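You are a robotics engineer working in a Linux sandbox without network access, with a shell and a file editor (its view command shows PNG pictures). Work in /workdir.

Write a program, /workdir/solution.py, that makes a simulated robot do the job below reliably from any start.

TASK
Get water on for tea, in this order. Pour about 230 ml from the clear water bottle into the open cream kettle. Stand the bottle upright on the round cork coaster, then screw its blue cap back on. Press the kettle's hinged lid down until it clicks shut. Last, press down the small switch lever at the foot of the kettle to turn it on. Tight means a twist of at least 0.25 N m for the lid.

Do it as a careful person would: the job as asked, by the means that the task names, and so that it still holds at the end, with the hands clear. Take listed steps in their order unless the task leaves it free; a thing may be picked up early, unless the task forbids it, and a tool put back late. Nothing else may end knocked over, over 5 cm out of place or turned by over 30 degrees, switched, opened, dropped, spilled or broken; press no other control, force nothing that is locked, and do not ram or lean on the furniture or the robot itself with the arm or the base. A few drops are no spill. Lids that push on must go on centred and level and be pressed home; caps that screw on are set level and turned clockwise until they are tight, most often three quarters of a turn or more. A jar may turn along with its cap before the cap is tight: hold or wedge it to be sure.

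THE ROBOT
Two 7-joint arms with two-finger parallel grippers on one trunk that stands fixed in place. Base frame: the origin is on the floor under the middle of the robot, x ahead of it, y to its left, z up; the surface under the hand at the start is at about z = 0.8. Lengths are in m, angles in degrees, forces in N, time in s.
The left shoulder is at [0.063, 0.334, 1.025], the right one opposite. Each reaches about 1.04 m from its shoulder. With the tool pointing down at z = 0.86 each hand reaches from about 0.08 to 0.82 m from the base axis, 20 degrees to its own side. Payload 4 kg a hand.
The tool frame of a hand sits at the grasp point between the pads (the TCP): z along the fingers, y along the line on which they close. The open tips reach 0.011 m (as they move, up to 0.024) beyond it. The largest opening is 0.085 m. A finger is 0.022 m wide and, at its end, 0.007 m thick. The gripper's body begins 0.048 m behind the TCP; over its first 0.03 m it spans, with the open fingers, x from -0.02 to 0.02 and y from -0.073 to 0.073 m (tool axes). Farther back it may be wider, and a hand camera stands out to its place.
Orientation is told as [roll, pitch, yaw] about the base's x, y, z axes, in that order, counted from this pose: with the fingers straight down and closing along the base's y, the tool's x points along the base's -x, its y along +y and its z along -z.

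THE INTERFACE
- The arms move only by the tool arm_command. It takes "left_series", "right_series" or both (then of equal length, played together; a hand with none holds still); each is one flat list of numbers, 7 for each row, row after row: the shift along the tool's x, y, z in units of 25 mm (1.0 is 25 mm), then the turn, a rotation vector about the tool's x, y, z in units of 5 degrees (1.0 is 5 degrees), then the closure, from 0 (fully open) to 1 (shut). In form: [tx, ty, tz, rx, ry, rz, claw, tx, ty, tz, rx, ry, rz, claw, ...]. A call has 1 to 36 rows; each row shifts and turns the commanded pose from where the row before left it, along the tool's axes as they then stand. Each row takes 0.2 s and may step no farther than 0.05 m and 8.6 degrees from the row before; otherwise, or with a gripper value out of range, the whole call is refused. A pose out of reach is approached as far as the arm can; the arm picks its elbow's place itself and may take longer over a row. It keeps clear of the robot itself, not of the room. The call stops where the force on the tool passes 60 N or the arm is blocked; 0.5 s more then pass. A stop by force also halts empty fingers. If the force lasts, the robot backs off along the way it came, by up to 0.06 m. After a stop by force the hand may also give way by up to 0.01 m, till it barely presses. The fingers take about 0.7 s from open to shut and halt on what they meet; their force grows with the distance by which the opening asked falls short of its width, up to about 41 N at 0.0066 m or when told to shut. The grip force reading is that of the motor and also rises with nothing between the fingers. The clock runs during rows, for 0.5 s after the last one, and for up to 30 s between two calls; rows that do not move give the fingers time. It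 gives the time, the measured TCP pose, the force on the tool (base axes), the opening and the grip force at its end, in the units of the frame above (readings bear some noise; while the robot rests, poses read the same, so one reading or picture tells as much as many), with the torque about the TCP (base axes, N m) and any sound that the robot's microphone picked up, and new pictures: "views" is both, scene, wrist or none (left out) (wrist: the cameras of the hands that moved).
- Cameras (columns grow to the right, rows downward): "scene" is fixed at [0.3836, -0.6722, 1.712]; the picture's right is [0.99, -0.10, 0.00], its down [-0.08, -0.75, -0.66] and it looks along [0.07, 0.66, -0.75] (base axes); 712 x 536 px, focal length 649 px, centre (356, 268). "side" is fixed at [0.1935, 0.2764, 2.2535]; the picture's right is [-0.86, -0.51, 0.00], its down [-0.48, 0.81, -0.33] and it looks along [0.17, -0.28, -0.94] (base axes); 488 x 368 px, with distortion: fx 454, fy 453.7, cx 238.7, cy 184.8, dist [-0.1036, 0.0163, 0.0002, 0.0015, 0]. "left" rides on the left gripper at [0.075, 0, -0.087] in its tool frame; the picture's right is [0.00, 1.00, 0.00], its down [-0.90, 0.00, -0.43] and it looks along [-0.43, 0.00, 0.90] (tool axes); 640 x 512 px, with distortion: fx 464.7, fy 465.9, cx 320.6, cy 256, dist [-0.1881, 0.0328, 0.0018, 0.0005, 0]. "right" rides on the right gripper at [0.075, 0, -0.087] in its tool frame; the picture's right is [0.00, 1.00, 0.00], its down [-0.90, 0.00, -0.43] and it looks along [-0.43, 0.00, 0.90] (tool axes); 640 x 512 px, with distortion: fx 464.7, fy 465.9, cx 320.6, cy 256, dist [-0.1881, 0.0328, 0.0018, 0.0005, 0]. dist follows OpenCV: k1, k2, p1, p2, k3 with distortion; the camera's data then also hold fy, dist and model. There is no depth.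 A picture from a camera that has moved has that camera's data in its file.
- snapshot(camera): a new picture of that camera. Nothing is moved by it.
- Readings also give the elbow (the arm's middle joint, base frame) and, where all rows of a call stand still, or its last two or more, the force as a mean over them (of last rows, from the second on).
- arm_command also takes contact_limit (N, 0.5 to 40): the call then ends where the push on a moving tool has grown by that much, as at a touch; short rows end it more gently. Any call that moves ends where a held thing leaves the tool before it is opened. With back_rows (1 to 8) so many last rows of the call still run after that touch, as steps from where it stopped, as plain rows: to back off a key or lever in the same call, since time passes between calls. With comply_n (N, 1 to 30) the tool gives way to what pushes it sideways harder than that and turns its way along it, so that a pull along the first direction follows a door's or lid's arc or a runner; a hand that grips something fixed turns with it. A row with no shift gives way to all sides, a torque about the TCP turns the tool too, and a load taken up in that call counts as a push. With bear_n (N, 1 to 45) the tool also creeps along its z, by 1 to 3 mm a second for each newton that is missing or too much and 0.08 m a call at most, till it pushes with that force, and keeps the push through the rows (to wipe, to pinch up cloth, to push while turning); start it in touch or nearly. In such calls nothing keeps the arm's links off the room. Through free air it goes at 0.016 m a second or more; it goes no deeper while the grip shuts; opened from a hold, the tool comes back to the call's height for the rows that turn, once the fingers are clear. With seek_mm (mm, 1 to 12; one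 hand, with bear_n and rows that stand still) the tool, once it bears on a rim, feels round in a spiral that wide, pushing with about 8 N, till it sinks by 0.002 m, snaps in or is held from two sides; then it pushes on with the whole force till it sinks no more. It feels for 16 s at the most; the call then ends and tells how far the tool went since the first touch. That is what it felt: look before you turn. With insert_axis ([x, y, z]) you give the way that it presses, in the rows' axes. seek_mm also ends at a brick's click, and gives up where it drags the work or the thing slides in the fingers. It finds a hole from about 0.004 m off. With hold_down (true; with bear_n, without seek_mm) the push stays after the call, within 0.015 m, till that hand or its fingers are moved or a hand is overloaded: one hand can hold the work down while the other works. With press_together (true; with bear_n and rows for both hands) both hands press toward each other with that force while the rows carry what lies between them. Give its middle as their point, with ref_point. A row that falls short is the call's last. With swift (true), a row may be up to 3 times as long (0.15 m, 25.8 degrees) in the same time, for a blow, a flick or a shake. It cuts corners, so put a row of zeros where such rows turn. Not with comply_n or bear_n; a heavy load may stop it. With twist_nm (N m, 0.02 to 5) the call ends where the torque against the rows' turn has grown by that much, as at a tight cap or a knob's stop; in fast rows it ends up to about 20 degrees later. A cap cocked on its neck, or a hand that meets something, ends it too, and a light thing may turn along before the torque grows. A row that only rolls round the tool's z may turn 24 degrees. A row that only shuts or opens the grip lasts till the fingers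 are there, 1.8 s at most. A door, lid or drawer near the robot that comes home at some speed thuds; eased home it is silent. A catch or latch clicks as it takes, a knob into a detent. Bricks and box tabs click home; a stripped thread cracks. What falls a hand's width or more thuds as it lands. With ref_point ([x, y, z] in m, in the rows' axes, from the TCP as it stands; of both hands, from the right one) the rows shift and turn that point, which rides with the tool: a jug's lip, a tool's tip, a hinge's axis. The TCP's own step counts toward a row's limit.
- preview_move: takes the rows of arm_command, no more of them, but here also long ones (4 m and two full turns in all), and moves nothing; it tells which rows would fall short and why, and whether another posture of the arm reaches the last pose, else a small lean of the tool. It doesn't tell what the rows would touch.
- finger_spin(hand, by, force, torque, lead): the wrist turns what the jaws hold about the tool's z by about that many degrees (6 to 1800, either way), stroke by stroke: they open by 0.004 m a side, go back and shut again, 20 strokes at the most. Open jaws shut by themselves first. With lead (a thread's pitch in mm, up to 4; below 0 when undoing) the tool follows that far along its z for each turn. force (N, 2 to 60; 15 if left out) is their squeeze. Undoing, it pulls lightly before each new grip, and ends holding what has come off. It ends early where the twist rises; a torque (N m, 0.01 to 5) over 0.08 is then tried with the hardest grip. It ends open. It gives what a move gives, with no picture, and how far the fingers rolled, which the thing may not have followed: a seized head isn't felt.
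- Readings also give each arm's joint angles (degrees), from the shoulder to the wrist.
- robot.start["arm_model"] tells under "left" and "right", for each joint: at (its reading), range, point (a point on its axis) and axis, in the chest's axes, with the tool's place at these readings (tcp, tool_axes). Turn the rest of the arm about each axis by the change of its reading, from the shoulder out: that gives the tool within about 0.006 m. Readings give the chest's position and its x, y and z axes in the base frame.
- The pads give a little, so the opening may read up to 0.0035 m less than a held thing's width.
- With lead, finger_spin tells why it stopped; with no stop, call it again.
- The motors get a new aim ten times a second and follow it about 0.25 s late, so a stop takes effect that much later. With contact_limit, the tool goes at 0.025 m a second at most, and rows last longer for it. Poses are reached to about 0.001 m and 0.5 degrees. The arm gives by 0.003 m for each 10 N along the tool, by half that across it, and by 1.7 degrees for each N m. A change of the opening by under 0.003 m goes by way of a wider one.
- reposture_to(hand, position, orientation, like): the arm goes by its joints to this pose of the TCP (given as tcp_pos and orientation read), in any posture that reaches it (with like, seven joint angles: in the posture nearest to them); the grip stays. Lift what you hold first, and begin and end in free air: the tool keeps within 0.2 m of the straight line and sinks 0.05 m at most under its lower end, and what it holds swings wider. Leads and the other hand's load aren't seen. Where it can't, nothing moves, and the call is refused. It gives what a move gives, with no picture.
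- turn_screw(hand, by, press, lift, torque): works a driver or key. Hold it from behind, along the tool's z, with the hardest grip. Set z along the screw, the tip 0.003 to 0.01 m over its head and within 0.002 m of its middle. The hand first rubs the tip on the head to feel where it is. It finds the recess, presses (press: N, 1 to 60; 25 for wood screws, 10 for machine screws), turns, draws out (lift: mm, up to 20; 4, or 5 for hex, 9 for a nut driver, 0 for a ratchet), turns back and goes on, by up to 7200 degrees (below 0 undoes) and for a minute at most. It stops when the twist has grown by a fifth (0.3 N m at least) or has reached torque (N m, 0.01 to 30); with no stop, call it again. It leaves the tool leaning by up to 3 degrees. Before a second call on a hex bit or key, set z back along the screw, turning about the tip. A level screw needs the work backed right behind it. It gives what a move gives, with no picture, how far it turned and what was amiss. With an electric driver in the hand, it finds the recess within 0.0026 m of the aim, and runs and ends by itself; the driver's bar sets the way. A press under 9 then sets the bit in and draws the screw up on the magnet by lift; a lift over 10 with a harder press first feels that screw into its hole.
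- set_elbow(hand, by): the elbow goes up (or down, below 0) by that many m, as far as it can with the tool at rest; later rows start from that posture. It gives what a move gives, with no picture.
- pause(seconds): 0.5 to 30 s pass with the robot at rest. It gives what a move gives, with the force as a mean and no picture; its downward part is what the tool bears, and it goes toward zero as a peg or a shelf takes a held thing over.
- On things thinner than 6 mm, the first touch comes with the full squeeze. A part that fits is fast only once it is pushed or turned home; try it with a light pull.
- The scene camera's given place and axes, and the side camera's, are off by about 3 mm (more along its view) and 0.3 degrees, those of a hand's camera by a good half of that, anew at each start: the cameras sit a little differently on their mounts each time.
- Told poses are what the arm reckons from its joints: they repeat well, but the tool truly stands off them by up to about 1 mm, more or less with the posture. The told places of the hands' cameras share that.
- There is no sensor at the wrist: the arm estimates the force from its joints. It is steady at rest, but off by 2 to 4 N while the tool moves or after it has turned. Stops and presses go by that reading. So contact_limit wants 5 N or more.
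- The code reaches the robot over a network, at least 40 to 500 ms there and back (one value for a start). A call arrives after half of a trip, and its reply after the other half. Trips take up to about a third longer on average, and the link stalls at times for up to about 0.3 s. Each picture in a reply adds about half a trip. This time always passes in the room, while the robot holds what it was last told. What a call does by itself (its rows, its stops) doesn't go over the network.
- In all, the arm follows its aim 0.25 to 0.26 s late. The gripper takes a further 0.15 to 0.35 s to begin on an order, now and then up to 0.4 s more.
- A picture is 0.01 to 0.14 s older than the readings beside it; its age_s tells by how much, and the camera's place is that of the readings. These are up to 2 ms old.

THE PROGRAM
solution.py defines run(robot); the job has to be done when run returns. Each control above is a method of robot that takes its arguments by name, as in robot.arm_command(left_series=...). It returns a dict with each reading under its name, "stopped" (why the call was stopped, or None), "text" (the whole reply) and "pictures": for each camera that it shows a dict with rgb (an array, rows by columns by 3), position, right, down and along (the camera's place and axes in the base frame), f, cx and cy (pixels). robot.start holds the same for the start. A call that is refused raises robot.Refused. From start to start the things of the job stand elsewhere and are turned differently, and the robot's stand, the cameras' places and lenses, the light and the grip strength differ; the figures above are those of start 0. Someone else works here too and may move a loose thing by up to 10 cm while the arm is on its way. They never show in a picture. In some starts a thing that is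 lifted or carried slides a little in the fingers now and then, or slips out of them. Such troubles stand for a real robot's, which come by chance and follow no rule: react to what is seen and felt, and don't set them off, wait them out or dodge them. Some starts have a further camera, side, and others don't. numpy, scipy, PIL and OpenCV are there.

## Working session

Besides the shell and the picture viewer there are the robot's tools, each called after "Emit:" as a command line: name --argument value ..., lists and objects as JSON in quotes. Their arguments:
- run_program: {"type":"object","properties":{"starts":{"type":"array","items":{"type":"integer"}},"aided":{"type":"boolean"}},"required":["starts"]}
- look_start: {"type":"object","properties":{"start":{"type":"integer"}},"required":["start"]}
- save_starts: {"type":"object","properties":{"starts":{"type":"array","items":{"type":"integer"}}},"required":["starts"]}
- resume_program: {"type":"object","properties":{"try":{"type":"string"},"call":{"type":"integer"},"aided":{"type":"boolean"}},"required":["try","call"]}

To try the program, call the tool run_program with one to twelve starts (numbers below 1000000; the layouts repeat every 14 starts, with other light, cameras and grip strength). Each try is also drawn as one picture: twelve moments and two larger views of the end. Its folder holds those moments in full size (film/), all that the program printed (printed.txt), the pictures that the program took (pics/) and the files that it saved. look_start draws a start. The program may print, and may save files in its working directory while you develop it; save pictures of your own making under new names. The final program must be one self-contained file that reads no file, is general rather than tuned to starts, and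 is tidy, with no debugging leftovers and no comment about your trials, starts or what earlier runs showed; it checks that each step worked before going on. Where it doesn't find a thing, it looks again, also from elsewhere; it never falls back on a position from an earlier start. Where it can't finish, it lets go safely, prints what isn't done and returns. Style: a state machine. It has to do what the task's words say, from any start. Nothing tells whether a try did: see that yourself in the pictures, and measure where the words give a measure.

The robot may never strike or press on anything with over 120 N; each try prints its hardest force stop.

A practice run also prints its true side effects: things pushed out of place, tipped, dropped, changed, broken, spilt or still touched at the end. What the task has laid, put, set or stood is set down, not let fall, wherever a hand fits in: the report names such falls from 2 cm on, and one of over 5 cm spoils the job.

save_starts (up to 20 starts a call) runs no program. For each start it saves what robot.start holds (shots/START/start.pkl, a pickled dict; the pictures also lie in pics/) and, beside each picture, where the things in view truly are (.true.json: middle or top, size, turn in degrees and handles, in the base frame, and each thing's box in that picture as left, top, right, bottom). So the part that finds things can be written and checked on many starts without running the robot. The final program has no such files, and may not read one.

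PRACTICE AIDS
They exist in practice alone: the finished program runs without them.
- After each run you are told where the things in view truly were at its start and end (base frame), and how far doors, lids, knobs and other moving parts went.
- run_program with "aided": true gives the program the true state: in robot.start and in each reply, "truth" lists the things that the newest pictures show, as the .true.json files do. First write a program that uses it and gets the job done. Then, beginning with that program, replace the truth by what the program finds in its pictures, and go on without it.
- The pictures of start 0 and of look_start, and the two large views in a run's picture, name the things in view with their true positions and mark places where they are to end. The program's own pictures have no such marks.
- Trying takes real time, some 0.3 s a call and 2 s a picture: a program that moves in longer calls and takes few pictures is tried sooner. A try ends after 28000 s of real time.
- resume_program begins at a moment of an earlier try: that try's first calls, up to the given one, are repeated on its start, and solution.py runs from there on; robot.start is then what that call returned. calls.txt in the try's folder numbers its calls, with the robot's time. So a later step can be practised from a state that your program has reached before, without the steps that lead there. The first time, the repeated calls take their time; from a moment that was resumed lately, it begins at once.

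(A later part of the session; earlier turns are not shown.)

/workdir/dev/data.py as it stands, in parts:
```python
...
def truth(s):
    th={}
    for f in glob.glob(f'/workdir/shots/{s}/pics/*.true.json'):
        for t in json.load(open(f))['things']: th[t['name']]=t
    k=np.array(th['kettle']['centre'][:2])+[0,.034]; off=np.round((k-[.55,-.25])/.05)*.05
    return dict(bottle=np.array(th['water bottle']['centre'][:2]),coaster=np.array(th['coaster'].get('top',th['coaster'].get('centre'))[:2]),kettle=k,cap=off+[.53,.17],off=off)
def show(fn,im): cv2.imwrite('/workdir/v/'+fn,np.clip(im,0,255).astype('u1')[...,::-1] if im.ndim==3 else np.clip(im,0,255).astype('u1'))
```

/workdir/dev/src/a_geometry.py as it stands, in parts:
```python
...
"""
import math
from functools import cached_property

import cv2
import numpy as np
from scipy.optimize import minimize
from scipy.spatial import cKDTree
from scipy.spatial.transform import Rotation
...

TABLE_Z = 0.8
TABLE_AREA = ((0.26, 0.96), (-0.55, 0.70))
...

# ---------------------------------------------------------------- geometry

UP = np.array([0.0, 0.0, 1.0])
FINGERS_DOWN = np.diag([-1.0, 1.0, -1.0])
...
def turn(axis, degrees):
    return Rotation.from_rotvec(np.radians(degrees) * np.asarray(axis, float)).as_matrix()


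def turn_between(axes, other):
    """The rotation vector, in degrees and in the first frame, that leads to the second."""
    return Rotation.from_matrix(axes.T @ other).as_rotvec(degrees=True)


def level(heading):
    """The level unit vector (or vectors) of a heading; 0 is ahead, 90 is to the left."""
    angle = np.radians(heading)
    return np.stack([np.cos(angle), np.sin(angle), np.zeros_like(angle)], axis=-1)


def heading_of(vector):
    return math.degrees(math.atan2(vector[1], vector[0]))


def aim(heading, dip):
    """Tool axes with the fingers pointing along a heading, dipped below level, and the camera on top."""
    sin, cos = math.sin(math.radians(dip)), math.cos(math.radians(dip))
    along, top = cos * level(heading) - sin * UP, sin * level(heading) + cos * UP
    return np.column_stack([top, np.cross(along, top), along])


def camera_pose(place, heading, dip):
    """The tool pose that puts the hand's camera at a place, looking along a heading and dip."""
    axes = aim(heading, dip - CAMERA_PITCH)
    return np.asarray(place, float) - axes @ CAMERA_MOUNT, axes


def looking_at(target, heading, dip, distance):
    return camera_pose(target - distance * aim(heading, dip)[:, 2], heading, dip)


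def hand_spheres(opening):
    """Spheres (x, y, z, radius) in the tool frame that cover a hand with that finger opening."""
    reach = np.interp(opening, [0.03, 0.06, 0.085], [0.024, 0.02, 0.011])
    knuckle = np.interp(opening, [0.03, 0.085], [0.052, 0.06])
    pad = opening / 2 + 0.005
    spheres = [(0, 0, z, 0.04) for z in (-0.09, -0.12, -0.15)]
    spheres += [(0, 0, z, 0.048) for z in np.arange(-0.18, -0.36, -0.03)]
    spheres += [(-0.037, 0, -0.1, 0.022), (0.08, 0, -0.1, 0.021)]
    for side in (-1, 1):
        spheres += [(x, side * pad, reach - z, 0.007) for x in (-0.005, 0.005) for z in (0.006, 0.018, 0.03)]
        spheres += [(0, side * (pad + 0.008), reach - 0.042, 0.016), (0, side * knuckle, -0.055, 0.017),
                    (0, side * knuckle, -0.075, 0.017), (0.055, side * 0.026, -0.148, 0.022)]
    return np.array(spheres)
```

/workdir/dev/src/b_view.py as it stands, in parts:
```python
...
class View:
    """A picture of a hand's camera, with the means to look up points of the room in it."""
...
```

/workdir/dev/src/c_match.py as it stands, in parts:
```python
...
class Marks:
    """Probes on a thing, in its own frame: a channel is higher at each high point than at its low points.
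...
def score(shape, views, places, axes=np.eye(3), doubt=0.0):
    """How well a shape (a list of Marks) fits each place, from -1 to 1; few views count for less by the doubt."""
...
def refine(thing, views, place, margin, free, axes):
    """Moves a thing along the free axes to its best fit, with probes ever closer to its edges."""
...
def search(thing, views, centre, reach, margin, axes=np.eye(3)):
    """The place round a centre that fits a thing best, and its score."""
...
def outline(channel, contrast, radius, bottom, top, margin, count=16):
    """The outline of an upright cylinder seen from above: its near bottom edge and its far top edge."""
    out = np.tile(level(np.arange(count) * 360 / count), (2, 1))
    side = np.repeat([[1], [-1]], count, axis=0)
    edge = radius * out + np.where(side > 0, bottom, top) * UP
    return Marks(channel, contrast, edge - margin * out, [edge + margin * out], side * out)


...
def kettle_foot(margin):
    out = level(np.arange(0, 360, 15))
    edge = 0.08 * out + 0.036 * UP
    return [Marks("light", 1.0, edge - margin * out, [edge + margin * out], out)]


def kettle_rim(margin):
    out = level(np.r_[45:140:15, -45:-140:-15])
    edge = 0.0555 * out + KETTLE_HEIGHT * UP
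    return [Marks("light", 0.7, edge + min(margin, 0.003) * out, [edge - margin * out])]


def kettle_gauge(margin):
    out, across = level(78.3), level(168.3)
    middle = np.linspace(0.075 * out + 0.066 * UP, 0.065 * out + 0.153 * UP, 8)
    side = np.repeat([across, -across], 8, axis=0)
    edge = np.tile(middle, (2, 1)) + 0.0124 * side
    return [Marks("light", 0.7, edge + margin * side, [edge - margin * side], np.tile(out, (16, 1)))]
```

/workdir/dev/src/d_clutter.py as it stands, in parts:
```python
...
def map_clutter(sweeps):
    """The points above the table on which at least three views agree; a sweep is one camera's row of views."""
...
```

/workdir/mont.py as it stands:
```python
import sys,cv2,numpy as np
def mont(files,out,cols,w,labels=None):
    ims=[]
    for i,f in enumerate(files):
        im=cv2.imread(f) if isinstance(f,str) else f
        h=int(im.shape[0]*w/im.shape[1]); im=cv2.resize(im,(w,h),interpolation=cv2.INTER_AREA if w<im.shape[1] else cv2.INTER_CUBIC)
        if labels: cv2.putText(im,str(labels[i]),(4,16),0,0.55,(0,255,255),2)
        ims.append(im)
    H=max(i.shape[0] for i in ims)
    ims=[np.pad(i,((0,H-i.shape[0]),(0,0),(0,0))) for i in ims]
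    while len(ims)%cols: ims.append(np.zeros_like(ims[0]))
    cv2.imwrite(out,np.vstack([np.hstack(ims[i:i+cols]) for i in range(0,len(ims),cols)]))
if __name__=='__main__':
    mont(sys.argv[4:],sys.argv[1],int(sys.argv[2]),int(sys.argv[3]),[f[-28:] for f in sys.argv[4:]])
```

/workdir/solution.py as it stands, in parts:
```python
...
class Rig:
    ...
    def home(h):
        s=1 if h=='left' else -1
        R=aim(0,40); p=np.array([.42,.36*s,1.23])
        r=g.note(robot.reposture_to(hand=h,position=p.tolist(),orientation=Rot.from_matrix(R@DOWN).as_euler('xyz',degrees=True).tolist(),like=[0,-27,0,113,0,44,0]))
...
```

View /workdir/v/a.png

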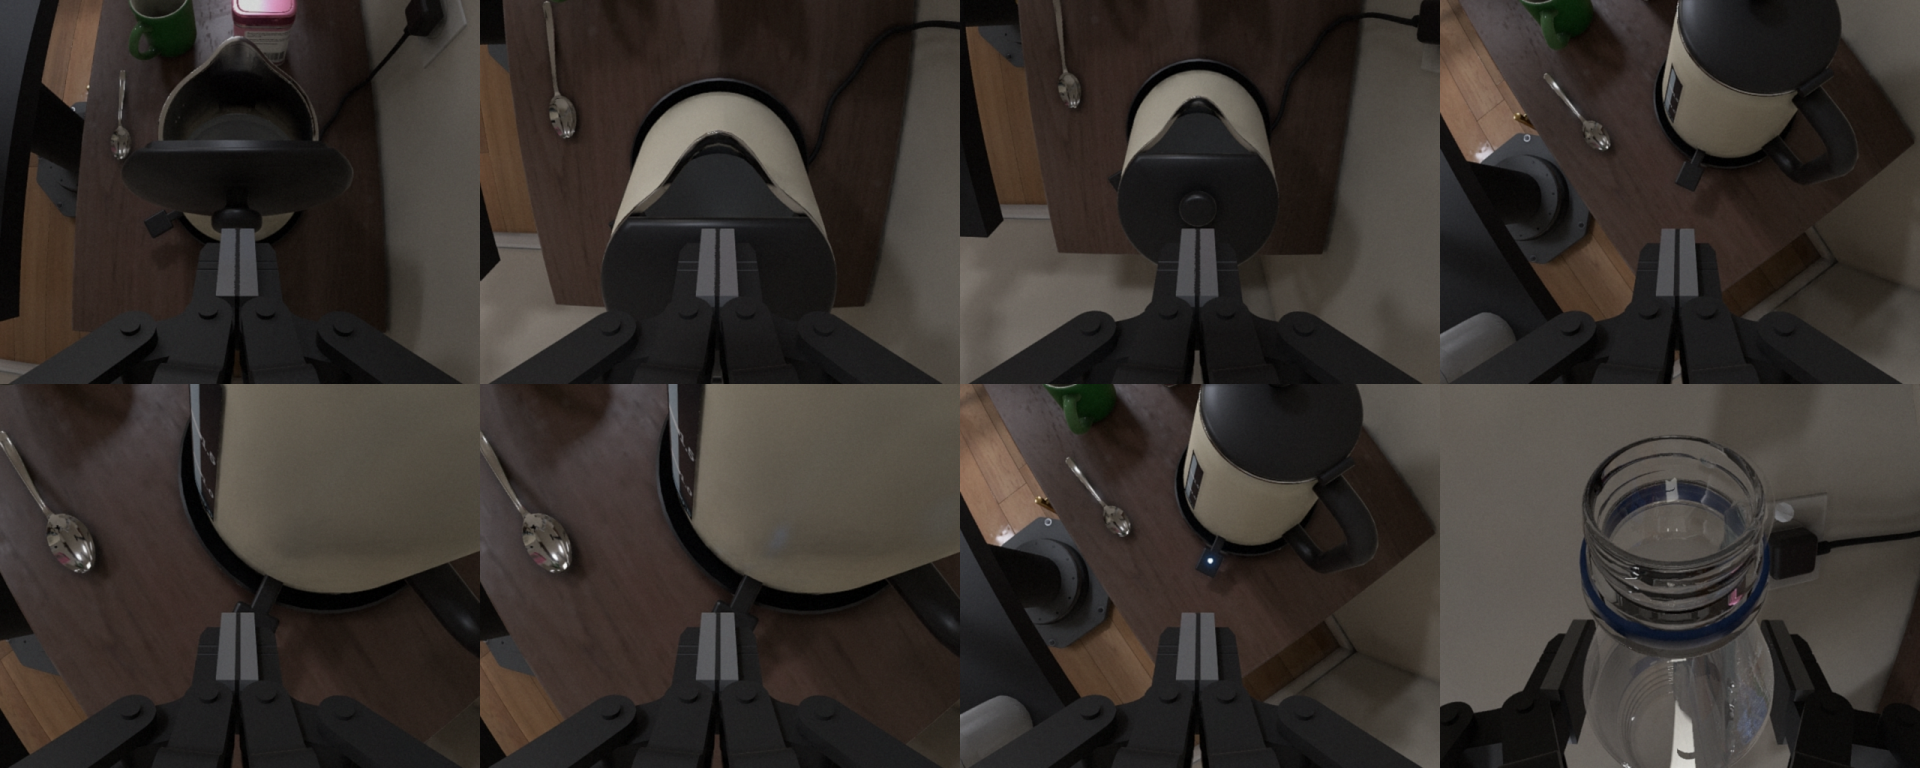

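```bash
cd /workdir/dev; python3 - <<'E'
s=open('src/a_geometry.py').read()
s=s.replace("import math\n","import math\nfrom collections import Counter\nfrom enum import Enum\n").replace("from scipy.optimize import minimize\n","")
i=s.index("TABLE_Z = 0.8"); j=s.index("# ---------------------------------------------------------------- geometry")
s=s[:i]+'''POUR_ML = 230
CAP_TORQUE = 0.5

TABLE_Z = 0.8
TABLE_MIDDLE, TABLE_REACH = np.array([0.61, 0.075, TABLE_Z]), (0.35, 0.6, 0)
LANE_X = 0.40            # the hands cross the room here, in front of the wall shelf
UNDER_SHELF_Z = 1.08     # the highest that a hand pointing down may be beyond the lane

BOTTLE_RADIUS, BOTTLE_HEIGHT, GRIP_HEIGHT = 0.032, 0.213, 0.135
BOTTLE_INSIDE = ([0.0015, 0.008, 0.133, 0.14, 0.192, 0.213], [0.025, 0.0305, 0.0305, 0.0295, 0.0115, 0.011])
RING_RADIUS, RING_HEIGHT = 0.0156, 0.201
CAP_RADIUS, CAP_HEIGHT, CAP_GRIP_HEIGHT = 0.016, 0.013, 0.026
COASTER_RADIUS, COASTER_HEIGHT = 0.05, 0.006

# The kettle's frame: on the table under its axis, x toward the spout, z up.
KETTLE_HEIGHT = 0.21
LID_HINGE = np.array([-0.064, 0.0, 0.215])
LID_KNOB = np.array([0.011, 0.0, 0.243])
SWITCH_HEADING, SWITCH_RADIUS, SWITCH_HEIGHT = 120, 0.116, 0.042

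'''+s[j:]
s=s.replace('''def hand_spheres(''','''def between(start, end, step, swing):
    """Poses on the straight way from one pose to another, at most a step and a swing apart."""
    shift, rotation = end[0] - start[0], turn_between(start[1], end[1])
    count = max(1, math.ceil(max(np.linalg.norm(shift) / step, np.linalg.norm(rotation) / swing)))
    return [(start[0] + share * shift, start[1] @ turn(rotation, share)) for share in np.arange(1, count + 1) / count]


def apart(place, other):
    """The level distance between two places."""
    return math.hypot(place[0] - other[0], place[1] - other[1])


def hand_spheres(''')
s+='''
# ---------------------------------------------------------------- water

SLICE = 0.0002
SLICE_HEIGHTS = np.arange(BOTTLE_INSIDE[0][0], BOTTLE_HEIGHT, SLICE)
SLICE_RADII = np.interp(SLICE_HEIGHTS, *BOTTLE_INSIDE)
LIP_HEAD = 0.003


def volume_below(height):
    """The water in the upright bottle when it stands that high."""
    return 1e6 * SLICE * math.pi * (SLICE_RADII[SLICE_HEIGHTS < height] ** 2).sum()


def tilt_that_keeps(volume):
    """The tilt at which the bottle has all but stopped running with that much left in it."""
    tilts = np.arange(100.0, 55.0, -0.25)
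    angles = np.radians(tilts)[:, None]
    depth = (LIP_HEAD + (BOTTLE_HEIGHT - SLICE_HEIGHTS) * np.cos(angles)) / np.sin(angles)
    chord = np.clip((SLICE_RADII[-1] - depth) / SLICE_RADII, -1, 1)
    kept = 1e6 * SLICE * (SLICE_RADII ** 2 * (np.arccos(chord) - chord * np.sqrt(1 - chord ** 2))).sum(axis=1)
    return float(np.interp(volume, kept, tilts))

'''
open('src/a_geometry.py','w').write(s)
s=open('src/c_match.py').read()
s+='''
def water_shape(margin):
    out = level(np.arange(0, 360, 6))
    return [Marks("cool", 0.08, (0.0302 - margin) * out, [(0.0302 + margin) * out])]


def find_kettle(views, centre, reach, lid_open):
    """The kettle's place and heading, and its score."""
    def body(margin):
        return kettle_foot(margin) + [outline("light", -0.7, 0.0555 if lid_open else 0.063, KETTLE_HEIGHT, KETTLE_HEIGHT, margin)]

    def whole(margin):
        return kettle_foot(margin) + kettle_gauge(margin) + (kettle_rim(margin) if lid_open else [])

    def best_heading(headings, margin):
        return max(headings, key=lambda heading: score(kettle_gauge(margin), views, place, turn(UP, heading), 1)[0])

    place, fit = search(body, views, centre, reach, 0.006)
    heading = best_heading(np.arange(-180, 180, 3), 0.004)
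    place = refine(whole, views, place, 0.004, np.array([1, 1, 0]), turn(UP, heading))
    heading = best_heading(heading + np.arange(-4, 4.1, 0.5), 0.002)
    return place, heading, min(fit, score(kettle_gauge(0.003), views, place, turn(UP, heading))[0])

'''
open('src/c_match.py','w').write(s)
s=open('src/d_clutter.py').read()
s+='''
class Clutter:
    """What stands on the table, as columns under the mapped points, and the wall behind them."""

    def __init__(self, points):
        self.points = points
        self.wall_x = np.percentile(points[:, 0], 98) if len(points) else np.inf

    def remove(self, place, radius, height):
        inside = np.linalg.norm((self.points - place)[:, :2], axis=1) < radius
        self.points = self.points[~(inside & (self.points[:, 2] < place[2] + height))]
        self.__dict__.pop("columns", None)

    def add(self, points):
        self.points = np.vstack([self.points, points])
        self.__dict__.pop("columns", None)

    @cached_property
    def columns(self):
        layers = [self.points, [[0, 0, 0]]]
        for height in np.arange(TABLE_Z + 0.02, 1.2, 0.008):
            feet = np.unique(self.points[self.points[:, 2] > height, :2], axis=0)
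            layers.append(np.column_stack([feet, np.full(len(feet), height)]))
        return cKDTree(np.vstack(layers))

    def clearance(self, poses, spheres):
        """The least room that the spheres of a hand have on the way through these poses."""
        way = poses[:1] + [pose for start, end in zip(poses, poses[1:]) for pose in between(start, end, 0.02, 10)]
        centres = np.array([place + spheres[:, :3] @ axes.T for place, axes in way])
        room = np.minimum(self.columns.query(centres, distance_upper_bound=0.1)[0], self.wall_x - centres[..., 0])
        return (room - spheres[:, 3]).min()

'''
open('src/d_clutter.py','w').write(s)
E
cat > src/e_hand.py <<'E'

# ---------------------------------------------------------------- the hands

class Setback(Exception):
    """A step did not come out as it should."""


def require(condition, complaint):
    if not condition:
        raise Setback(complaint)


class Hand:
    """One arm, moved through poses: pairs of the TCP's place and the tool's axes in the base frame."""

    def __init__(self, robot, side):
        self.robot, self.side = robot, side
        self.outward = 1 if side == "left" else -1
        self.home = (np.array([LANE_X + 0.02, 0.36 * self.outward, 1.23]), aim(0, 40))
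        self.closure, self.clicks = 0.0, 0
        self.note(robot.start)

    def note(self, reply):
        self.place = np.array(reply[f"{self.side}_tcp_pos"], float)
        orientation = Rotation.from_euler("xyz", reply[f"{self.side}_orientation"], degrees=True)
        self.axes = orientation.as_matrix() @ FINGERS_DOWN
        self.opening = reply[f"{self.side}_gripper_width"]
        self.clicks += any("heard" in line and "click" in line for line in reply.get("text", "").splitlines())
        return reply

    @property
    def pose(self):
        return self.place, self.axes

    def in_tool(self, point):
        return self.axes.T @ (point - self.place)

    def in_room(self, point):
        return self.place + self.axes @ point

    def _series(self, poses, step, swing):
        rows, last = [], self.pose
        for target in poses:
            for pose in between(last, target, step, swing):
                shift, rotation = last[1].T @ (pose[0] - last[0]), turn_between(last[1], pose[1])
                rows += [*(shift / 0.025), *(rotation / 5), self.closure]
                last = pose
        return [float(value) for value in rows]

    def _play(self, series, **limits):
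        """Plays rows and tells why they were stopped, if they were."""
        for first in range(0, len(series), 36 * 7):
            part = {f"{self.side}_series": series[first:first + 36 * 7]}
            stopped = self.note(self.robot.arm_command(**part, **limits))["stopped"]
            if stopped:
                return stopped
        return None

    def can_reach(self, poses):
        preview = self.robot.preview_move(**{f"{self.side}_series": self._series(poses, 1.0, 180)})
        return "every row is in reach" in preview["text"]

    def is_at(self, pose, tolerance):
        return (np.linalg.norm(pose[0] - self.place) < tolerance
                and np.linalg.norm(turn_between(self.axes, pose[1])) < 400 * tolerance)

    def move(self, *poses, step=0.035, swing=7.0, within=0.006, **limits):
        """Goes through the poses in free air and makes sure of the last one."""
        for _ in range(3):
            stopped = self._play(self._series(poses, step, swing), **limits)
            require(not stopped, f"the {self.side} hand was stopped: {stopped}")
            if self.is_at(poses[-1], within):
                return
            require(self.is_at(poses[-1], 0.02), f"the {self.side} hand fell short of its aim")
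            poses = poses[-1:]
        require(self.is_at(poses[-1], 0.008), f"the {self.side} hand fell short of its aim")

    def touch(self, shift, force, step=0.002):
        """Shifts slowly till the push has grown by that force, and tells whether it did."""
        return bool(self._play(self._series([(self.place + shift, self.axes)], step, 1), contact_limit=force))

    def hold_still(self, rows, **limits):
        return self._play([0.0] * 6 + [self.closure] if rows == 1 else ([0.0] * 6 + [self.closure]) * rows, **limits)

    def grip(self, closure):
        self.closure = closure
        self.hold_still(1)
        return self.opening

    def wait(self, seconds):
        self.note(self.robot.pause(seconds=seconds))

    def look(self):
        return View(self.robot.snapshot(camera=self.side)["pictures"][self.side], self.opening)

    def take_home_posture(self):
        place, axes = self.home
        orientation = Rotation.from_matrix(axes @ FINGERS_DOWN).as_euler("xyz", degrees=True)
        self.note(self.robot.reposture_to(hand=self.side, position=place.tolist(), orientation=orientation.tolist(),
                                          like=[0, -27, 0, 113, 0, 44, 0]))
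        require(self.is_at(self.home, 0.02), f"the {self.side} hand did not get home")

    def go_home(self, y=None):
        """Rises out of whatever is near, comes forward to the lane and goes along it."""
        place, axes = self.pose
        height = UNDER_SHELF_Z if axes[2, 2] < -0.8 else 1.16
        above = np.array([place[0], place[1], max(place[2], height)])
        lane = np.array([min(place[0], LANE_X + 0.02), place[1], above[2]])
        goal = self.home[0] if y is None else np.array([self.home[0][0], y, self.home[0][2]])
        self.move((above, axes), (lane, axes), (np.array([*lane[:2], goal[2]]), axes), (goal, self.home[1]))

E
cat > src/f_job.py <<'E'

# ---------------------------------------------------------------- the job

SHUT, OPEN, CAP_OPEN = 1.0, 0.0, 0.42
FINGERTIP = np.array([0.0, 0.0, 0.024])
BOTTLE_DIP, CARRY_Z = 30, 1.13
CAREFULLY = {"step": 0.02, "swing": 4.0}


class State(Enum):
    SURVEY = "survey"
    TAKE_BOTTLE = "take_bottle"
    POUR = "pour"
    STAND_BOTTLE = "stand_bottle"
    TAKE_CAP = "take_cap"
    SCREW_CAP = "screw_cap"
    SHUT_LID = "shut_lid"
    SWITCH_ON = "switch_on"
    CLEAR = "clear"


class Job:
    """The states of the job. Each does one step, checks it and returns the next state."""

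    def __init__(self, robot):
        self.robot = robot
        self.left, self.right = Hand(robot, "left"), Hand(robot, "right")
        self.done = set()
        self.clutter = self.kettle = self.kettle_heading = self.bottle = self.cap = self.coaster = None
        self.ring_in_hand = self.upright = self.cap_in_hand = self.full_ml = None

    def run(self):
        self.left.take_home_posture()
        self.right.take_home_posture()
        state = State.SURVEY
        while state:
            state = getattr(self, state.value)()

    # ---- shared means

    def choose(self, hand, opening, ways, preferred):
        """The key of the reachable way with most room, or of those with room enough the nearest to the preferred."""
        def merit(key):
            return min(self.clutter.clearance(ways[key], hand_spheres(opening)), 0.02) - 1e-4 * abs(key - preferred)

        for key in sorted(ways, key=merit, reverse=True)[:8]:
            if hand.can_reach(ways[key]):
                return key
        raise Setback(f"the {hand.side} hand has no way there")

    def find(self, thing, views, expected, reach, margin, least, name):
        place, fit = search(thing, views, expected, reach, margin)
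        require(fit > least, f"{name} is not to be seen")
        return place

    def find_bottle(self, views, expected, reach):
        return self.find(ring_shape, views, expected + RING_HEIGHT * UP, reach, 0.003, 0.25, "the bottle") - RING_HEIGHT * UP

    def find_cap(self, views, expected, reach):
        return self.find(cap_shape, views, expected, reach, 0.004, 0.6, "the cap")

    def find_coaster(self, views, expected, reach):
        return self.find(coaster_shape, views, expected, reach, 0.006, 0.4, "the coaster")

    def of_kettle(self, point):
        return self.kettle + turn(UP, self.kettle_heading) @ point

    # ---- survey

    def survey(self):
        sweeps = []
        for hand, first_y in ((self.right, -0.36), (self.left, 0.44)):
            sweeps.append([])
            for i in range(5):
                place = [0.35 + 0.05 * (i % 2), first_y - 0.1 * i * hand.outward, 1.34]
                hand.move(camera_pose(place, -5 * (i + 1) * hand.outward, 64.5 - 7 * (i % 2)))
                sweeps[-1].append(hand.look())
            hand.move(hand.home)
        views = sweeps[0] + sweeps[1]
        self.clutter = Clutter(map_clutter(sweeps))
        self.kettle, self.kettle_heading, fit = find_kettle(views, TABLE_MIDDLE, TABLE_REACH, True)
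        require(fit > 0.35, "the kettle is not to be seen")
        self.bottle = self.find_bottle(views, TABLE_MIDDLE, TABLE_REACH)
        self.cap = self.find_cap(views, TABLE_MIDDLE, TABLE_REACH)
        self.coaster = self.find_coaster(views, TABLE_MIDDLE, TABLE_REACH)
        self.clutter.remove(self.bottle, BOTTLE_RADIUS + 0.016, BOTTLE_HEIGHT + 0.02)
        self.clutter.remove(self.cap, CAP_RADIUS + 0.012, 0.05)
        return State.TAKE_BOTTLE

    # ---- the bottle

    def close_on_bottle(self, dip, height, short, headings, preferred):
        """Comes up to the bottle along the fingers, looking all the way, and grips it."""
        hand = self.right

        def at(heading, back):
            axes = aim(heading, dip)
            return self.bottle + height * UP - short * level(heading) - back * axes[:, 2], axes

        def way(heading):
            start, axes = at(heading, 0.15)
            return [(np.array([*start[:2], 1.17]), axes), (start, axes), at(heading, 0)]

        heading = self.choose(hand, 0.085, {heading: way(heading) for heading in headings}, preferred)
        hand.grip(OPEN)
        hand.move(*way(heading)[:2])
        for back in (0.07, 0.0, None):
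            seen = self.find_bottle([hand.look()], self.bottle, (0.03, 0.03, 0))
            require(apart(seen, self.bottle) < 0.015, "the bottle has been moved")
            self.bottle = seen
            if back is not None or not hand.is_at(at(heading, 0), 0.003):
                hand.move(at(heading, back or 0), step=0.015, within=0.002)
        require(0.052 < hand.grip(SHUT) < 0.068, "the fingers did not close on the bottle")
        self.upright, self.ring_in_hand = hand.axes, hand.in_tool(self.bottle + RING_HEIGHT * UP)
        self.look_at_held_bottle()
        return heading

    def look_at_held_bottle(self):
        hand = self.right
        view = hand.look()
        ring = self.find(ring_shape, [view], hand.in_room(self.ring_in_hand), (0.02, 0.02, 0.02), 0.003, 0.45, "the held bottle")
        self.ring_in_hand = hand.in_tool(ring)
        return view

    def holding(self, foot, heading):
        """The pose of the right hand that has the held bottle upright with its foot there."""
        axes = turn(UP, heading - heading_of(self.upright[:, 2])) @ self.upright
        return foot + RING_HEIGHT * UP - axes @ self.ring_in_hand, axes

    def take_bottle(self):
        hand = self.right
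        heading = self.close_on_bottle(BOTTLE_DIP, GRIP_HEIGHT, 0, range(-20, 65, 5), 15)
        hand.move((hand.place + 0.03 * UP - 0.005 * level(heading), hand.axes), step=0.01)
        self.look_at_held_bottle()
        lifted = np.array([*(hand.place - 0.015 * level(heading))[:2], CARRY_Z])
        hand.move((lifted, hand.axes), (lifted - 0.11 * level(heading), hand.axes), **CAREFULLY)
        self.look_at_held_bottle()
        return State.POUR

    def water_in_bottle(self):
        view = self.look_at_held_bottle()
        foot = self.right.in_room(self.ring_in_hand) - RING_HEIGHT * UP
        surface, fit = search(water_shape, [view], foot + 0.09 * UP, (0.004, 0.004, 0.06), 0.001)
        return volume_below(surface[2] - foot[2]), fit

    def pouring(self, heading, tilt):
        """The pose that has the bottle tilted toward a heading, its mouth over the kettle once water can run."""
        back = np.interp(tilt, [0, 45, 65], [0.17, 0.06, 0.018])
        height = KETTLE_HEIGHT + np.interp(tilt, [0, 45, 70, 88], [0.2, 0.16, 0.115, 0.095])
        mouth = self.kettle - back * level(heading) + height * UP
        place, axes = self.holding(-BOTTLE_HEIGHT * UP, heading + 75)
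        tipped = turn(level(heading + 90), tilt)
        return mouth + tipped @ place, tipped @ axes

    def pour(self):
        hand = self.right
        ways = {offset: [self.pouring(self.kettle_heading - 180 + offset, tilt) for tilt in (0, 20, 45, 65, 80, 92)]
                for offset in (-25, -15, -35, -5)}
        heading = self.kettle_heading - 180 + self.choose(hand, 0.06, ways, -25)

        def through(*tilts):
            return [self.pouring(heading, tilt) for tilt in tilts]

        self.full_ml, fit = self.water_in_bottle()
        hand.move(*through(0), **CAREFULLY)
        self.water_in_bottle()
        tilt = tilt_that_keeps(volume_below(0.138) - POUR_ML)
        hand.move(*through(20, 45, 55, 65), step=0.02, swing=3.5)
        hand.move(*through(70, 80, tilt), step=0.02, swing=0.6, within=0.002)
        hand.wait(16)
        hand.move(*through(70, 65, 45, 20, 0), **CAREFULLY)
        hand.wait(1)
        self.water_in_bottle()
        return State.STAND_BOTTLE

    def stand_bottle(self):
        hand, eye = self.right, self.left
        eye.move(looking_at(self.coaster + 0.05 * UP, -50, 50, 0.48))
        self.coaster = self.find_coaster([eye.look()], self.coaster, (0.12, 0.12, 0))

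        def over(heading, height):
            return self.holding(self.coaster + (COASTER_HEIGHT + height) * UP, heading)

        def way(heading):
            above, axes = over(heading, CARRY_Z - TABLE_Z - COASTER_HEIGHT - GRIP_HEIGHT)
            return [(np.array([min(above[0], LANE_X + 0.08), hand.place[1], CARRY_Z]), aim(heading / 2, BOTTLE_DIP)), (above, axes), over(heading, 0)]

        heading = self.choose(hand, 0.085, {heading: way(heading) for heading in range(20, 80, 10)}, 50)
        hand.move(*way(heading)[:2], **CAREFULLY)
        self.water_in_bottle()
        self.coaster = self.find_coaster([eye.look()], self.coaster, (0.12, 0.12, 0))
        hand.move(over(heading, 0.012), step=0.012, swing=3, within=0.002)
        self.coaster = self.find_coaster([eye.look()], self.coaster, (0.12, 0.12, 0))
        self.look_at_held_bottle()
        require(hand.touch(-0.025 * UP, 6), "the bottle did not touch down")
        self.bottle = np.array([*hand.in_room(self.ring_in_hand)[:2], TABLE_Z + COASTER_HEIGHT])
        hand.grip(OPEN)
        hand.move((hand.place - 0.08 * hand.axes[:, 2], hand.axes), step=0.015)
        self.bottle = self.find_bottle([hand.look()], self.bottle, (0.03, 0.03, 0))
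        self.coaster = self.find_coaster([eye.look()], self.coaster, (0.12, 0.12, 0))
        hand.go_home(-0.25)
        eye.go_home()
        require(apart(self.bottle, self.coaster) < 0.015, "the bottle is not on the coaster")
        return State.TAKE_CAP

    # ---- the cap

    def take_cap(self):
        hand = self.left
        rim = level(np.arange(0, 360, 10))
        self.clutter.add(np.vstack([self.bottle + BOTTLE_RADIUS * rim + 0.15 * UP, self.bottle + RING_RADIUS * rim + BOTTLE_HEIGHT * UP]))

        def at(heading, height):
            return self.cap + height * UP, aim(heading, 90)

        def way(heading):
            lane = np.array([LANE_X, self.cap[1], UNDER_SHELF_Z + 0.03])
            return [(lane, aim(heading / 2, 90)), at(heading, UNDER_SHELF_Z - TABLE_Z), at(heading, CAP_GRIP_HEIGHT)]

        heading = self.choose(hand, 0.05, {heading: way(heading) for heading in range(-180, 130, 10)}, 0)
        hand.closure = CAP_OPEN
        hand.move(*way(heading)[:2])
        for height in (0.13, 0.06, CAP_GRIP_HEIGHT, None):
            seen = self.find_cap([hand.look()], self.cap, (0.03, 0.03, 0))
            require(apart(seen, self.cap) < 0.015, "the cap has been moved")
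            self.cap = seen
            if height is not None or not hand.is_at(at(heading, CAP_GRIP_HEIGHT), 0.002):
                hand.move(at(heading, height or CAP_GRIP_HEIGHT), step=0.015, within=0.0015)
        require(0.027 < hand.grip(SHUT) < 0.036, "the fingers did not close on the cap")
        self.cap_in_hand = hand.in_tool(self.cap)
        hand.move(at(heading, 0.045), step=0.01)
        self.look_at_held_cap()
        hand.move(at(heading, UNDER_SHELF_Z - TABLE_Z), step=0.025)
        self.look_at_held_cap()
        self.clutter.remove(self.bottle, BOTTLE_RADIUS + 0.002, BOTTLE_HEIGHT + 0.02)
        return State.SCREW_CAP

    def look_at_held_cap(self):
        hand = self.left
        view = hand.look()
        cap = self.find(cap_shape, [view], hand.in_room(self.cap_in_hand), (0.012, 0.012, 0), 0.002, 0.5, "the held cap")
        self.cap_in_hand = hand.in_tool(cap)
        return view

    def screw_cap(self):
        hand, heading = self.left, 90
        hover = np.array([*self.bottle[:2], UNDER_SHELF_Z])
        halfway = (heading + (heading_of(hand.axes[:, 0]) + 190) % 360 - 190) / 2
        hand.move(((hand.place + hover) / 2, aim(halfway, 90)), (hover - 0.02 * level(heading), aim(heading, 90)), step=0.025)
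        self.close_on_bottle(18, GRIP_HEIGHT - 0.007, 0.005, range(30, 75, 5), 50)
        view = self.look_at_held_cap()
        self.bottle = self.find_bottle([view], self.bottle, (0.015, 0.015, 0))
        lip, axes = self.bottle + BOTTLE_HEIGHT * UP, aim(heading, 90)
        hand.move((lip + 0.012 * UP - axes @ self.cap_in_hand, axes), step=0.01, within=0.0008)
        self.look_at_held_cap()
        require(hand.touch(-0.026 * UP, 5), "the cap did not touch the neck")
        hand.hold_still(4, bear_n=6)
        require(hand.in_room(self.cap_in_hand)[2] < lip[2] - 0.003, "the cap did not go over the neck")
        for _ in range(3):
            reply = hand.note(self.robot.finger_spin(hand="left", by=360, force=20, torque=CAP_TORQUE, lead=2.7))
            if reply["stopped"]:
                break
        hand.grip(CAP_OPEN)
        hand.move((np.array([*hand.place[:2], UNDER_SHELF_Z]), hand.axes), step=0.015)
        hand.look()
        self.right.grip(OPEN)
        self.right.move((self.right.place - 0.08 * self.right.axes[:, 2], self.right.axes), step=0.015)
        self.right.look()
        hand.go_home(0.5)
        self.right.go_home()
        return State.SHUT_LID

    # ---- the kettle

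    def look_at_kettle(self, lid_open):
        hand, views = self.right, []
        for heading in (25, -5):
            hand.move(looking_at(self.kettle + 0.1 * UP, heading, 62, 0.45))
            views.append(hand.look())
        self.kettle, self.kettle_heading, fit = find_kettle(views, self.kettle, (0.12, 0.12, 0), lid_open)
        require(fit > 0.35, "the kettle is not to be seen")
        return views

    def shut_lid(self):
        hand = self.right
        self.look_at_kettle(True)

        def behind_lid(angle, gap, along=0.107):
            axes = aim(self.kettle_heading, 90 - 0.43 * angle)
            return self.of_kettle(LID_HINGE + turn([0, -1, 0], angle) @ [along, 0, gap]) - axes @ FINGERTIP, axes

        start, axes = behind_lid(82, 0.045)
        hand.closure, clicks = SHUT, hand.clicks
        hand.move((np.array([*start[:2], 1.22]), axes), (start, axes))
        hand.move(*(behind_lid(angle, 0.012 if angle > 30 else 0.02) for angle in (82, 70, 55, 40, 25, 12)), step=0.008, swing=3)
        axes = aim(self.kettle_heading, 90)
        hand.move((self.of_kettle(LID_KNOB + 0.012 * UP) - axes @ FINGERTIP, axes), step=0.01)
        require(hand.touch(-0.025 * UP, 10), "the lid's knob was not felt")
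        hand.move((hand.place + 0.1 * UP, hand.axes))
        require(hand.clicks > clicks, "the lid did not click")
        hand.go_home()
        return State.SWITCH_ON

    def switch_on(self):
        hand = self.right
        hand.grip(OPEN)
        self.look_at_kettle(False)
        paddle = self.of_kettle(SWITCH_RADIUS * level(SWITCH_HEADING) + SWITCH_HEIGHT * UP)
        axes = aim(self.kettle_heading + SWITCH_HEADING - 155, 62)

        def above(height):
            return paddle + height * UP - axes @ (FINGERTIP - [0.011, 0, 0]), axes

        watch = (above(0.27)[0] - 0.03 * level(heading_of(axes[:, 2])), axes)
        hand.closure, clicks = SHUT, hand.clicks
        hand.move(watch)
        hand.look()
        hand.move(above(0.05), above(0.008), step=0.02, within=0.002)
        hand.touch(-0.02 * UP, 8)
        hand.move(above(0.05), watch)
        hand.look()
        require(hand.clicks > clicks, "the switch did not click")
        return State.CLEAR

    def clear(self):
        self.right.go_home()
        return None


def run(robot):
    Job(robot).run()
E
cat > dbg.py <<'E'

# ================= development log
import os,time,traceback,pickle
_L=open('log.txt','w')
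def log(*a): print(*a,file=_L,flush=True)
np.set_printoptions(suppress=True,precision=4,linewidth=220)
class _Spy:
    def __init__(s,r): s.r=r; s.start=r.start; s.Refused=r.Refused; s.n=0; s.seen={}
    def __getattr__(s,name):
        f=getattr(s.r,name)
        def call(**kw):
            s.n+=1
            try: r=f(**kw)
            except s.Refused as e: log(s.n,name,'REFUSED',e); raise
            if name=='snapshot':
                log(s.n,'snap',kw['camera'])
                for t in r.get('truth') or []:
                    if t['name'] in('water bottle','coaster','kettle') or (t['name']=='lid' and t['size'][0]<.04):
                        c=t.get('centre',t.get('top')); k=t['name']
                        if k not in s.seen or np.abs(np.subtract(c,s.seen[k]))[:2].max()>.002: log('      TRUTH',k,c,t.get('tilt',''))
                        s.seen[k]=c
                return r
            h=kw.get('hand') or ('left' if 'left_series' in kw else 'right')
            x=[l[:200] for l in r['text'].split('\n') if l and not l.startswith(('left_','right_','chest','clock','truth')) and 'joints allow' not in l]
            if name=='preview_move': log(s.n,'preview',h,x)
            else: log(s.n,name[:7],h[0],'t',r['clock'],r[h+'_tcp_pos'],'w',r[h+'_gripper_width'],'q',[round(q) for q in r[h+'_joint angles']],'F',r[h+'_contact_force'],{k:v for k,v in kw.items() if 'series' not in k and k not in('hand','position','orientation','like')} or '',x or '')
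            return r
        return call
def _wrap(owner,name,show):
    f=getattr(owner,name) if owner else globals()[name]
    def g(*a,**k):
        r=f(*a,**k); log('   ',name,show(a,r)); return r
    setattr(owner,name,g) if owner else globals().__setitem__(name,g)
_wrap(None,'search',lambda a,r:'%s %s fit %.2f d %s'%(a[0].__name__,r[0],r[1],((r[0]-a[2])*1000).round(1)))
_wrap(None,'find_kettle',lambda a,r:r)
_wrap(Job,'water_in_bottle',lambda a,r:r)
_wrap(Job,'choose',lambda a,r:(r,{k:round(a[0].clutter.clearance(w,hand_spheres(a[2]))*1000) for k,w in a[3].items()}))
_wrap(Job,'look_at_held_bottle',lambda a,r:a[0].ring_in_hand)
_wrap(Job,'look_at_held_cap',lambda a,r:a[0].cap_in_hand)
for _s in State:
    def _mk(n,f):
        def g(self):
            log('==',n,'after call',self.robot.n,'cpu',round(time.process_time()))
            pickle.dump({k:(v.points if k=='clutter' and v else v) for k,v in self.__dict__.items() if k not in('robot','left','right')}|{'closures':(self.left.closure,self.right.closure)},open(f'job_{self.robot.n}_{n}.pkl','wb'))
            try: return f(self)
            except Setback as e: log('!! SETBACK',n,e); raise
        return g
    setattr(Job,_s.value,_mk(_s.value,getattr(Job,_s.value)))
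_run=run
def run(robot):
    try: _run(_Spy(robot))
    except Exception: t=traceback.format_exc(); log(t); print(t[-300:])
E
cat > build.sh <<'E'
#!/bin/sh
cd /workdir/dev; cat src/*.py "$@" > ../solution.py; python3 -m py_compile ../solution.py
E
chmod +x build.sh; ./build.sh dbg.py; cat > t14.py <<'E'
from data import *
for s in (0,1,5,9,12):
    V=survey(s); t0=time.time(); p,h,f=find_kettle(V,TABLE_MIDDLE,TABLE_REACH,True); print(s,(p[:2]-truth(s)['kettle'])*1000,h,f,time.time()-t0)
print(volume_below(.138),tilt_that_keeps(volume_below(.138)-230),[tilt_that_keeps(volume_below(h)) for h in (.085,.0725,.063,.0495)])
E
python3 t14.py
```

```text
0 [-0.7022 -0.2865] 90.0 0.7121291013780098 3.058175563812256
1 [-3.7316 -1.7684] 87.5 0.6763406096212993 2.4622914791107178
5 [1.779  0.0435] 90.0 0.7614207238862918 2.1935513019561768
9 [0.5381 0.2119] 89.5 0.7820176480055688 2.5688388347625732
12 [0.0835 2.5   ] 89.5 0.6959780662378203 2.4855682849884033
395.55317478030537 89.50866963759019 [86.17387161241818, 87.7907952333713, 89.00806369629031, 90.81908945811577]
```

Emit:
run_program --starts '[0]' --aided true

```text
start 0: the program ran to its end; ended at 148 s after 58 calls; force stops 0; side effects: water is still touched; picture: runs/012_start0/film.png
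truly, at the start (base frame, m): water bottle middle [0.716, -0.034, 0.906], turned 76.0 degrees; kettle middle [0.55, -0.284, 0.914], turned -90.0 degrees; coaster top [0.428, 0.259, 0.806], turned 88.0 degrees; kettle lid middle [0.55, -0.305, 1.072], turned to 82.0 degrees (shut 0.0, open 82.0); kettle switch middle [0.453, -0.308, 0.838], turned to 0.0 degrees (shut 0.0, open 14.0); lid middle [0.58, -0.04, 0.907], turned -90.0 degrees; mug middle [0.44, -0.04, 0.847], turned -120.0 degrees; tumbler middle [0.43, 0.1, 0.846], turned -90.0 degrees; teaspoon middle [0.385, -0.15, 0.807], turned -85.0 degrees; tea tin middle [0.58, -0.04, 0.856], turned -90.0 degrees; spray bottle middle [0.62, 0.23, 0.935], turned -90.0 degrees
truly, at the end (base frame, m): water bottle middle [0.442, 0.245, 0.94], turned 149.0 degrees; kettle middle [0.55, -0.284, 0.914], turned -90.0 degrees; coaster top [0.428, 0.259, 0.806], turned 88.0 degrees; kettle lid middle [0.55, -0.305, 1.072], turned to 81.8 degrees (shut 0.0, open 82.0); kettle switch middle [0.453, -0.308, 0.838], turned to 0.0 degrees (shut 0.0, open 14.0); coaster middle [0.428, 0.259, 0.803], turned 88.0 degrees; spray bottle trigger middle [0.62, 0.267, 1.025], turned to -0.0 degrees (shut 0.0, open 20.0); spray bottle middle [0.62, 0.23, 0.935], turned -90.0 degrees; lid middle [0.53, 0.17, 0.806], turned -90.0 degrees; tumbler middle [0.43, 0.1, 0.846], turned -90.0 degrees; sponge middle [0.63, 0.335, 0.816]; mug middle [0.44, -0.04, 0.847], turned -120.0 degrees; lid middle [0.58, -0.04, 0.907], turned -90.0 degrees; tea tin middle [0.58, -0.04, 0.856], turned -90.0 degrees; dish cloth middle [0.521, 0.539, 0.801], its own corners [[0.36, 0.692, 0.801], [0.368, 0.389, 0.802], [0.672, 0.392, 0.801], [0.664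, 0.694, 0.803]], 100% lying open; top sideboard drawer middle [0.47, 0.15, 0.631], slid to 0.0 (shut 0.0, open 0.308)
truly, parts that move: kettle lid turns from 0 (shut) to 82 (open) degrees: 82 at the start, 81.8 to 82 on the way, 81.8 at the end; kettle switch turns from 0 (shut) to 14 (open) degrees: 0 at the start, 0 to 0 on the way, 0 at the end; spray bottle trigger turns from 0 (shut) to 20 (open) degrees: -0 at the start, -0 to -0 on the way, -0 at the end; top sideboard drawer slides from 0 (shut) to 308 (open) mm: 0 at the start, 0 to 0 on the way, 0 at the end
 0.45, "the held bottle")
  File "solution.py", line 590, in find
    require(fit > least, f"{name} is not to be seen")
    ~~~~~~~^^^^^^^^^^^^^^^^^^^^^^^^^^^^^^^^^^^^^^^^^^
  File "solution.py", line 436, in require
    raise Setback(complaint)
<run_path>.Setback: the held bottle is not to be seen
```

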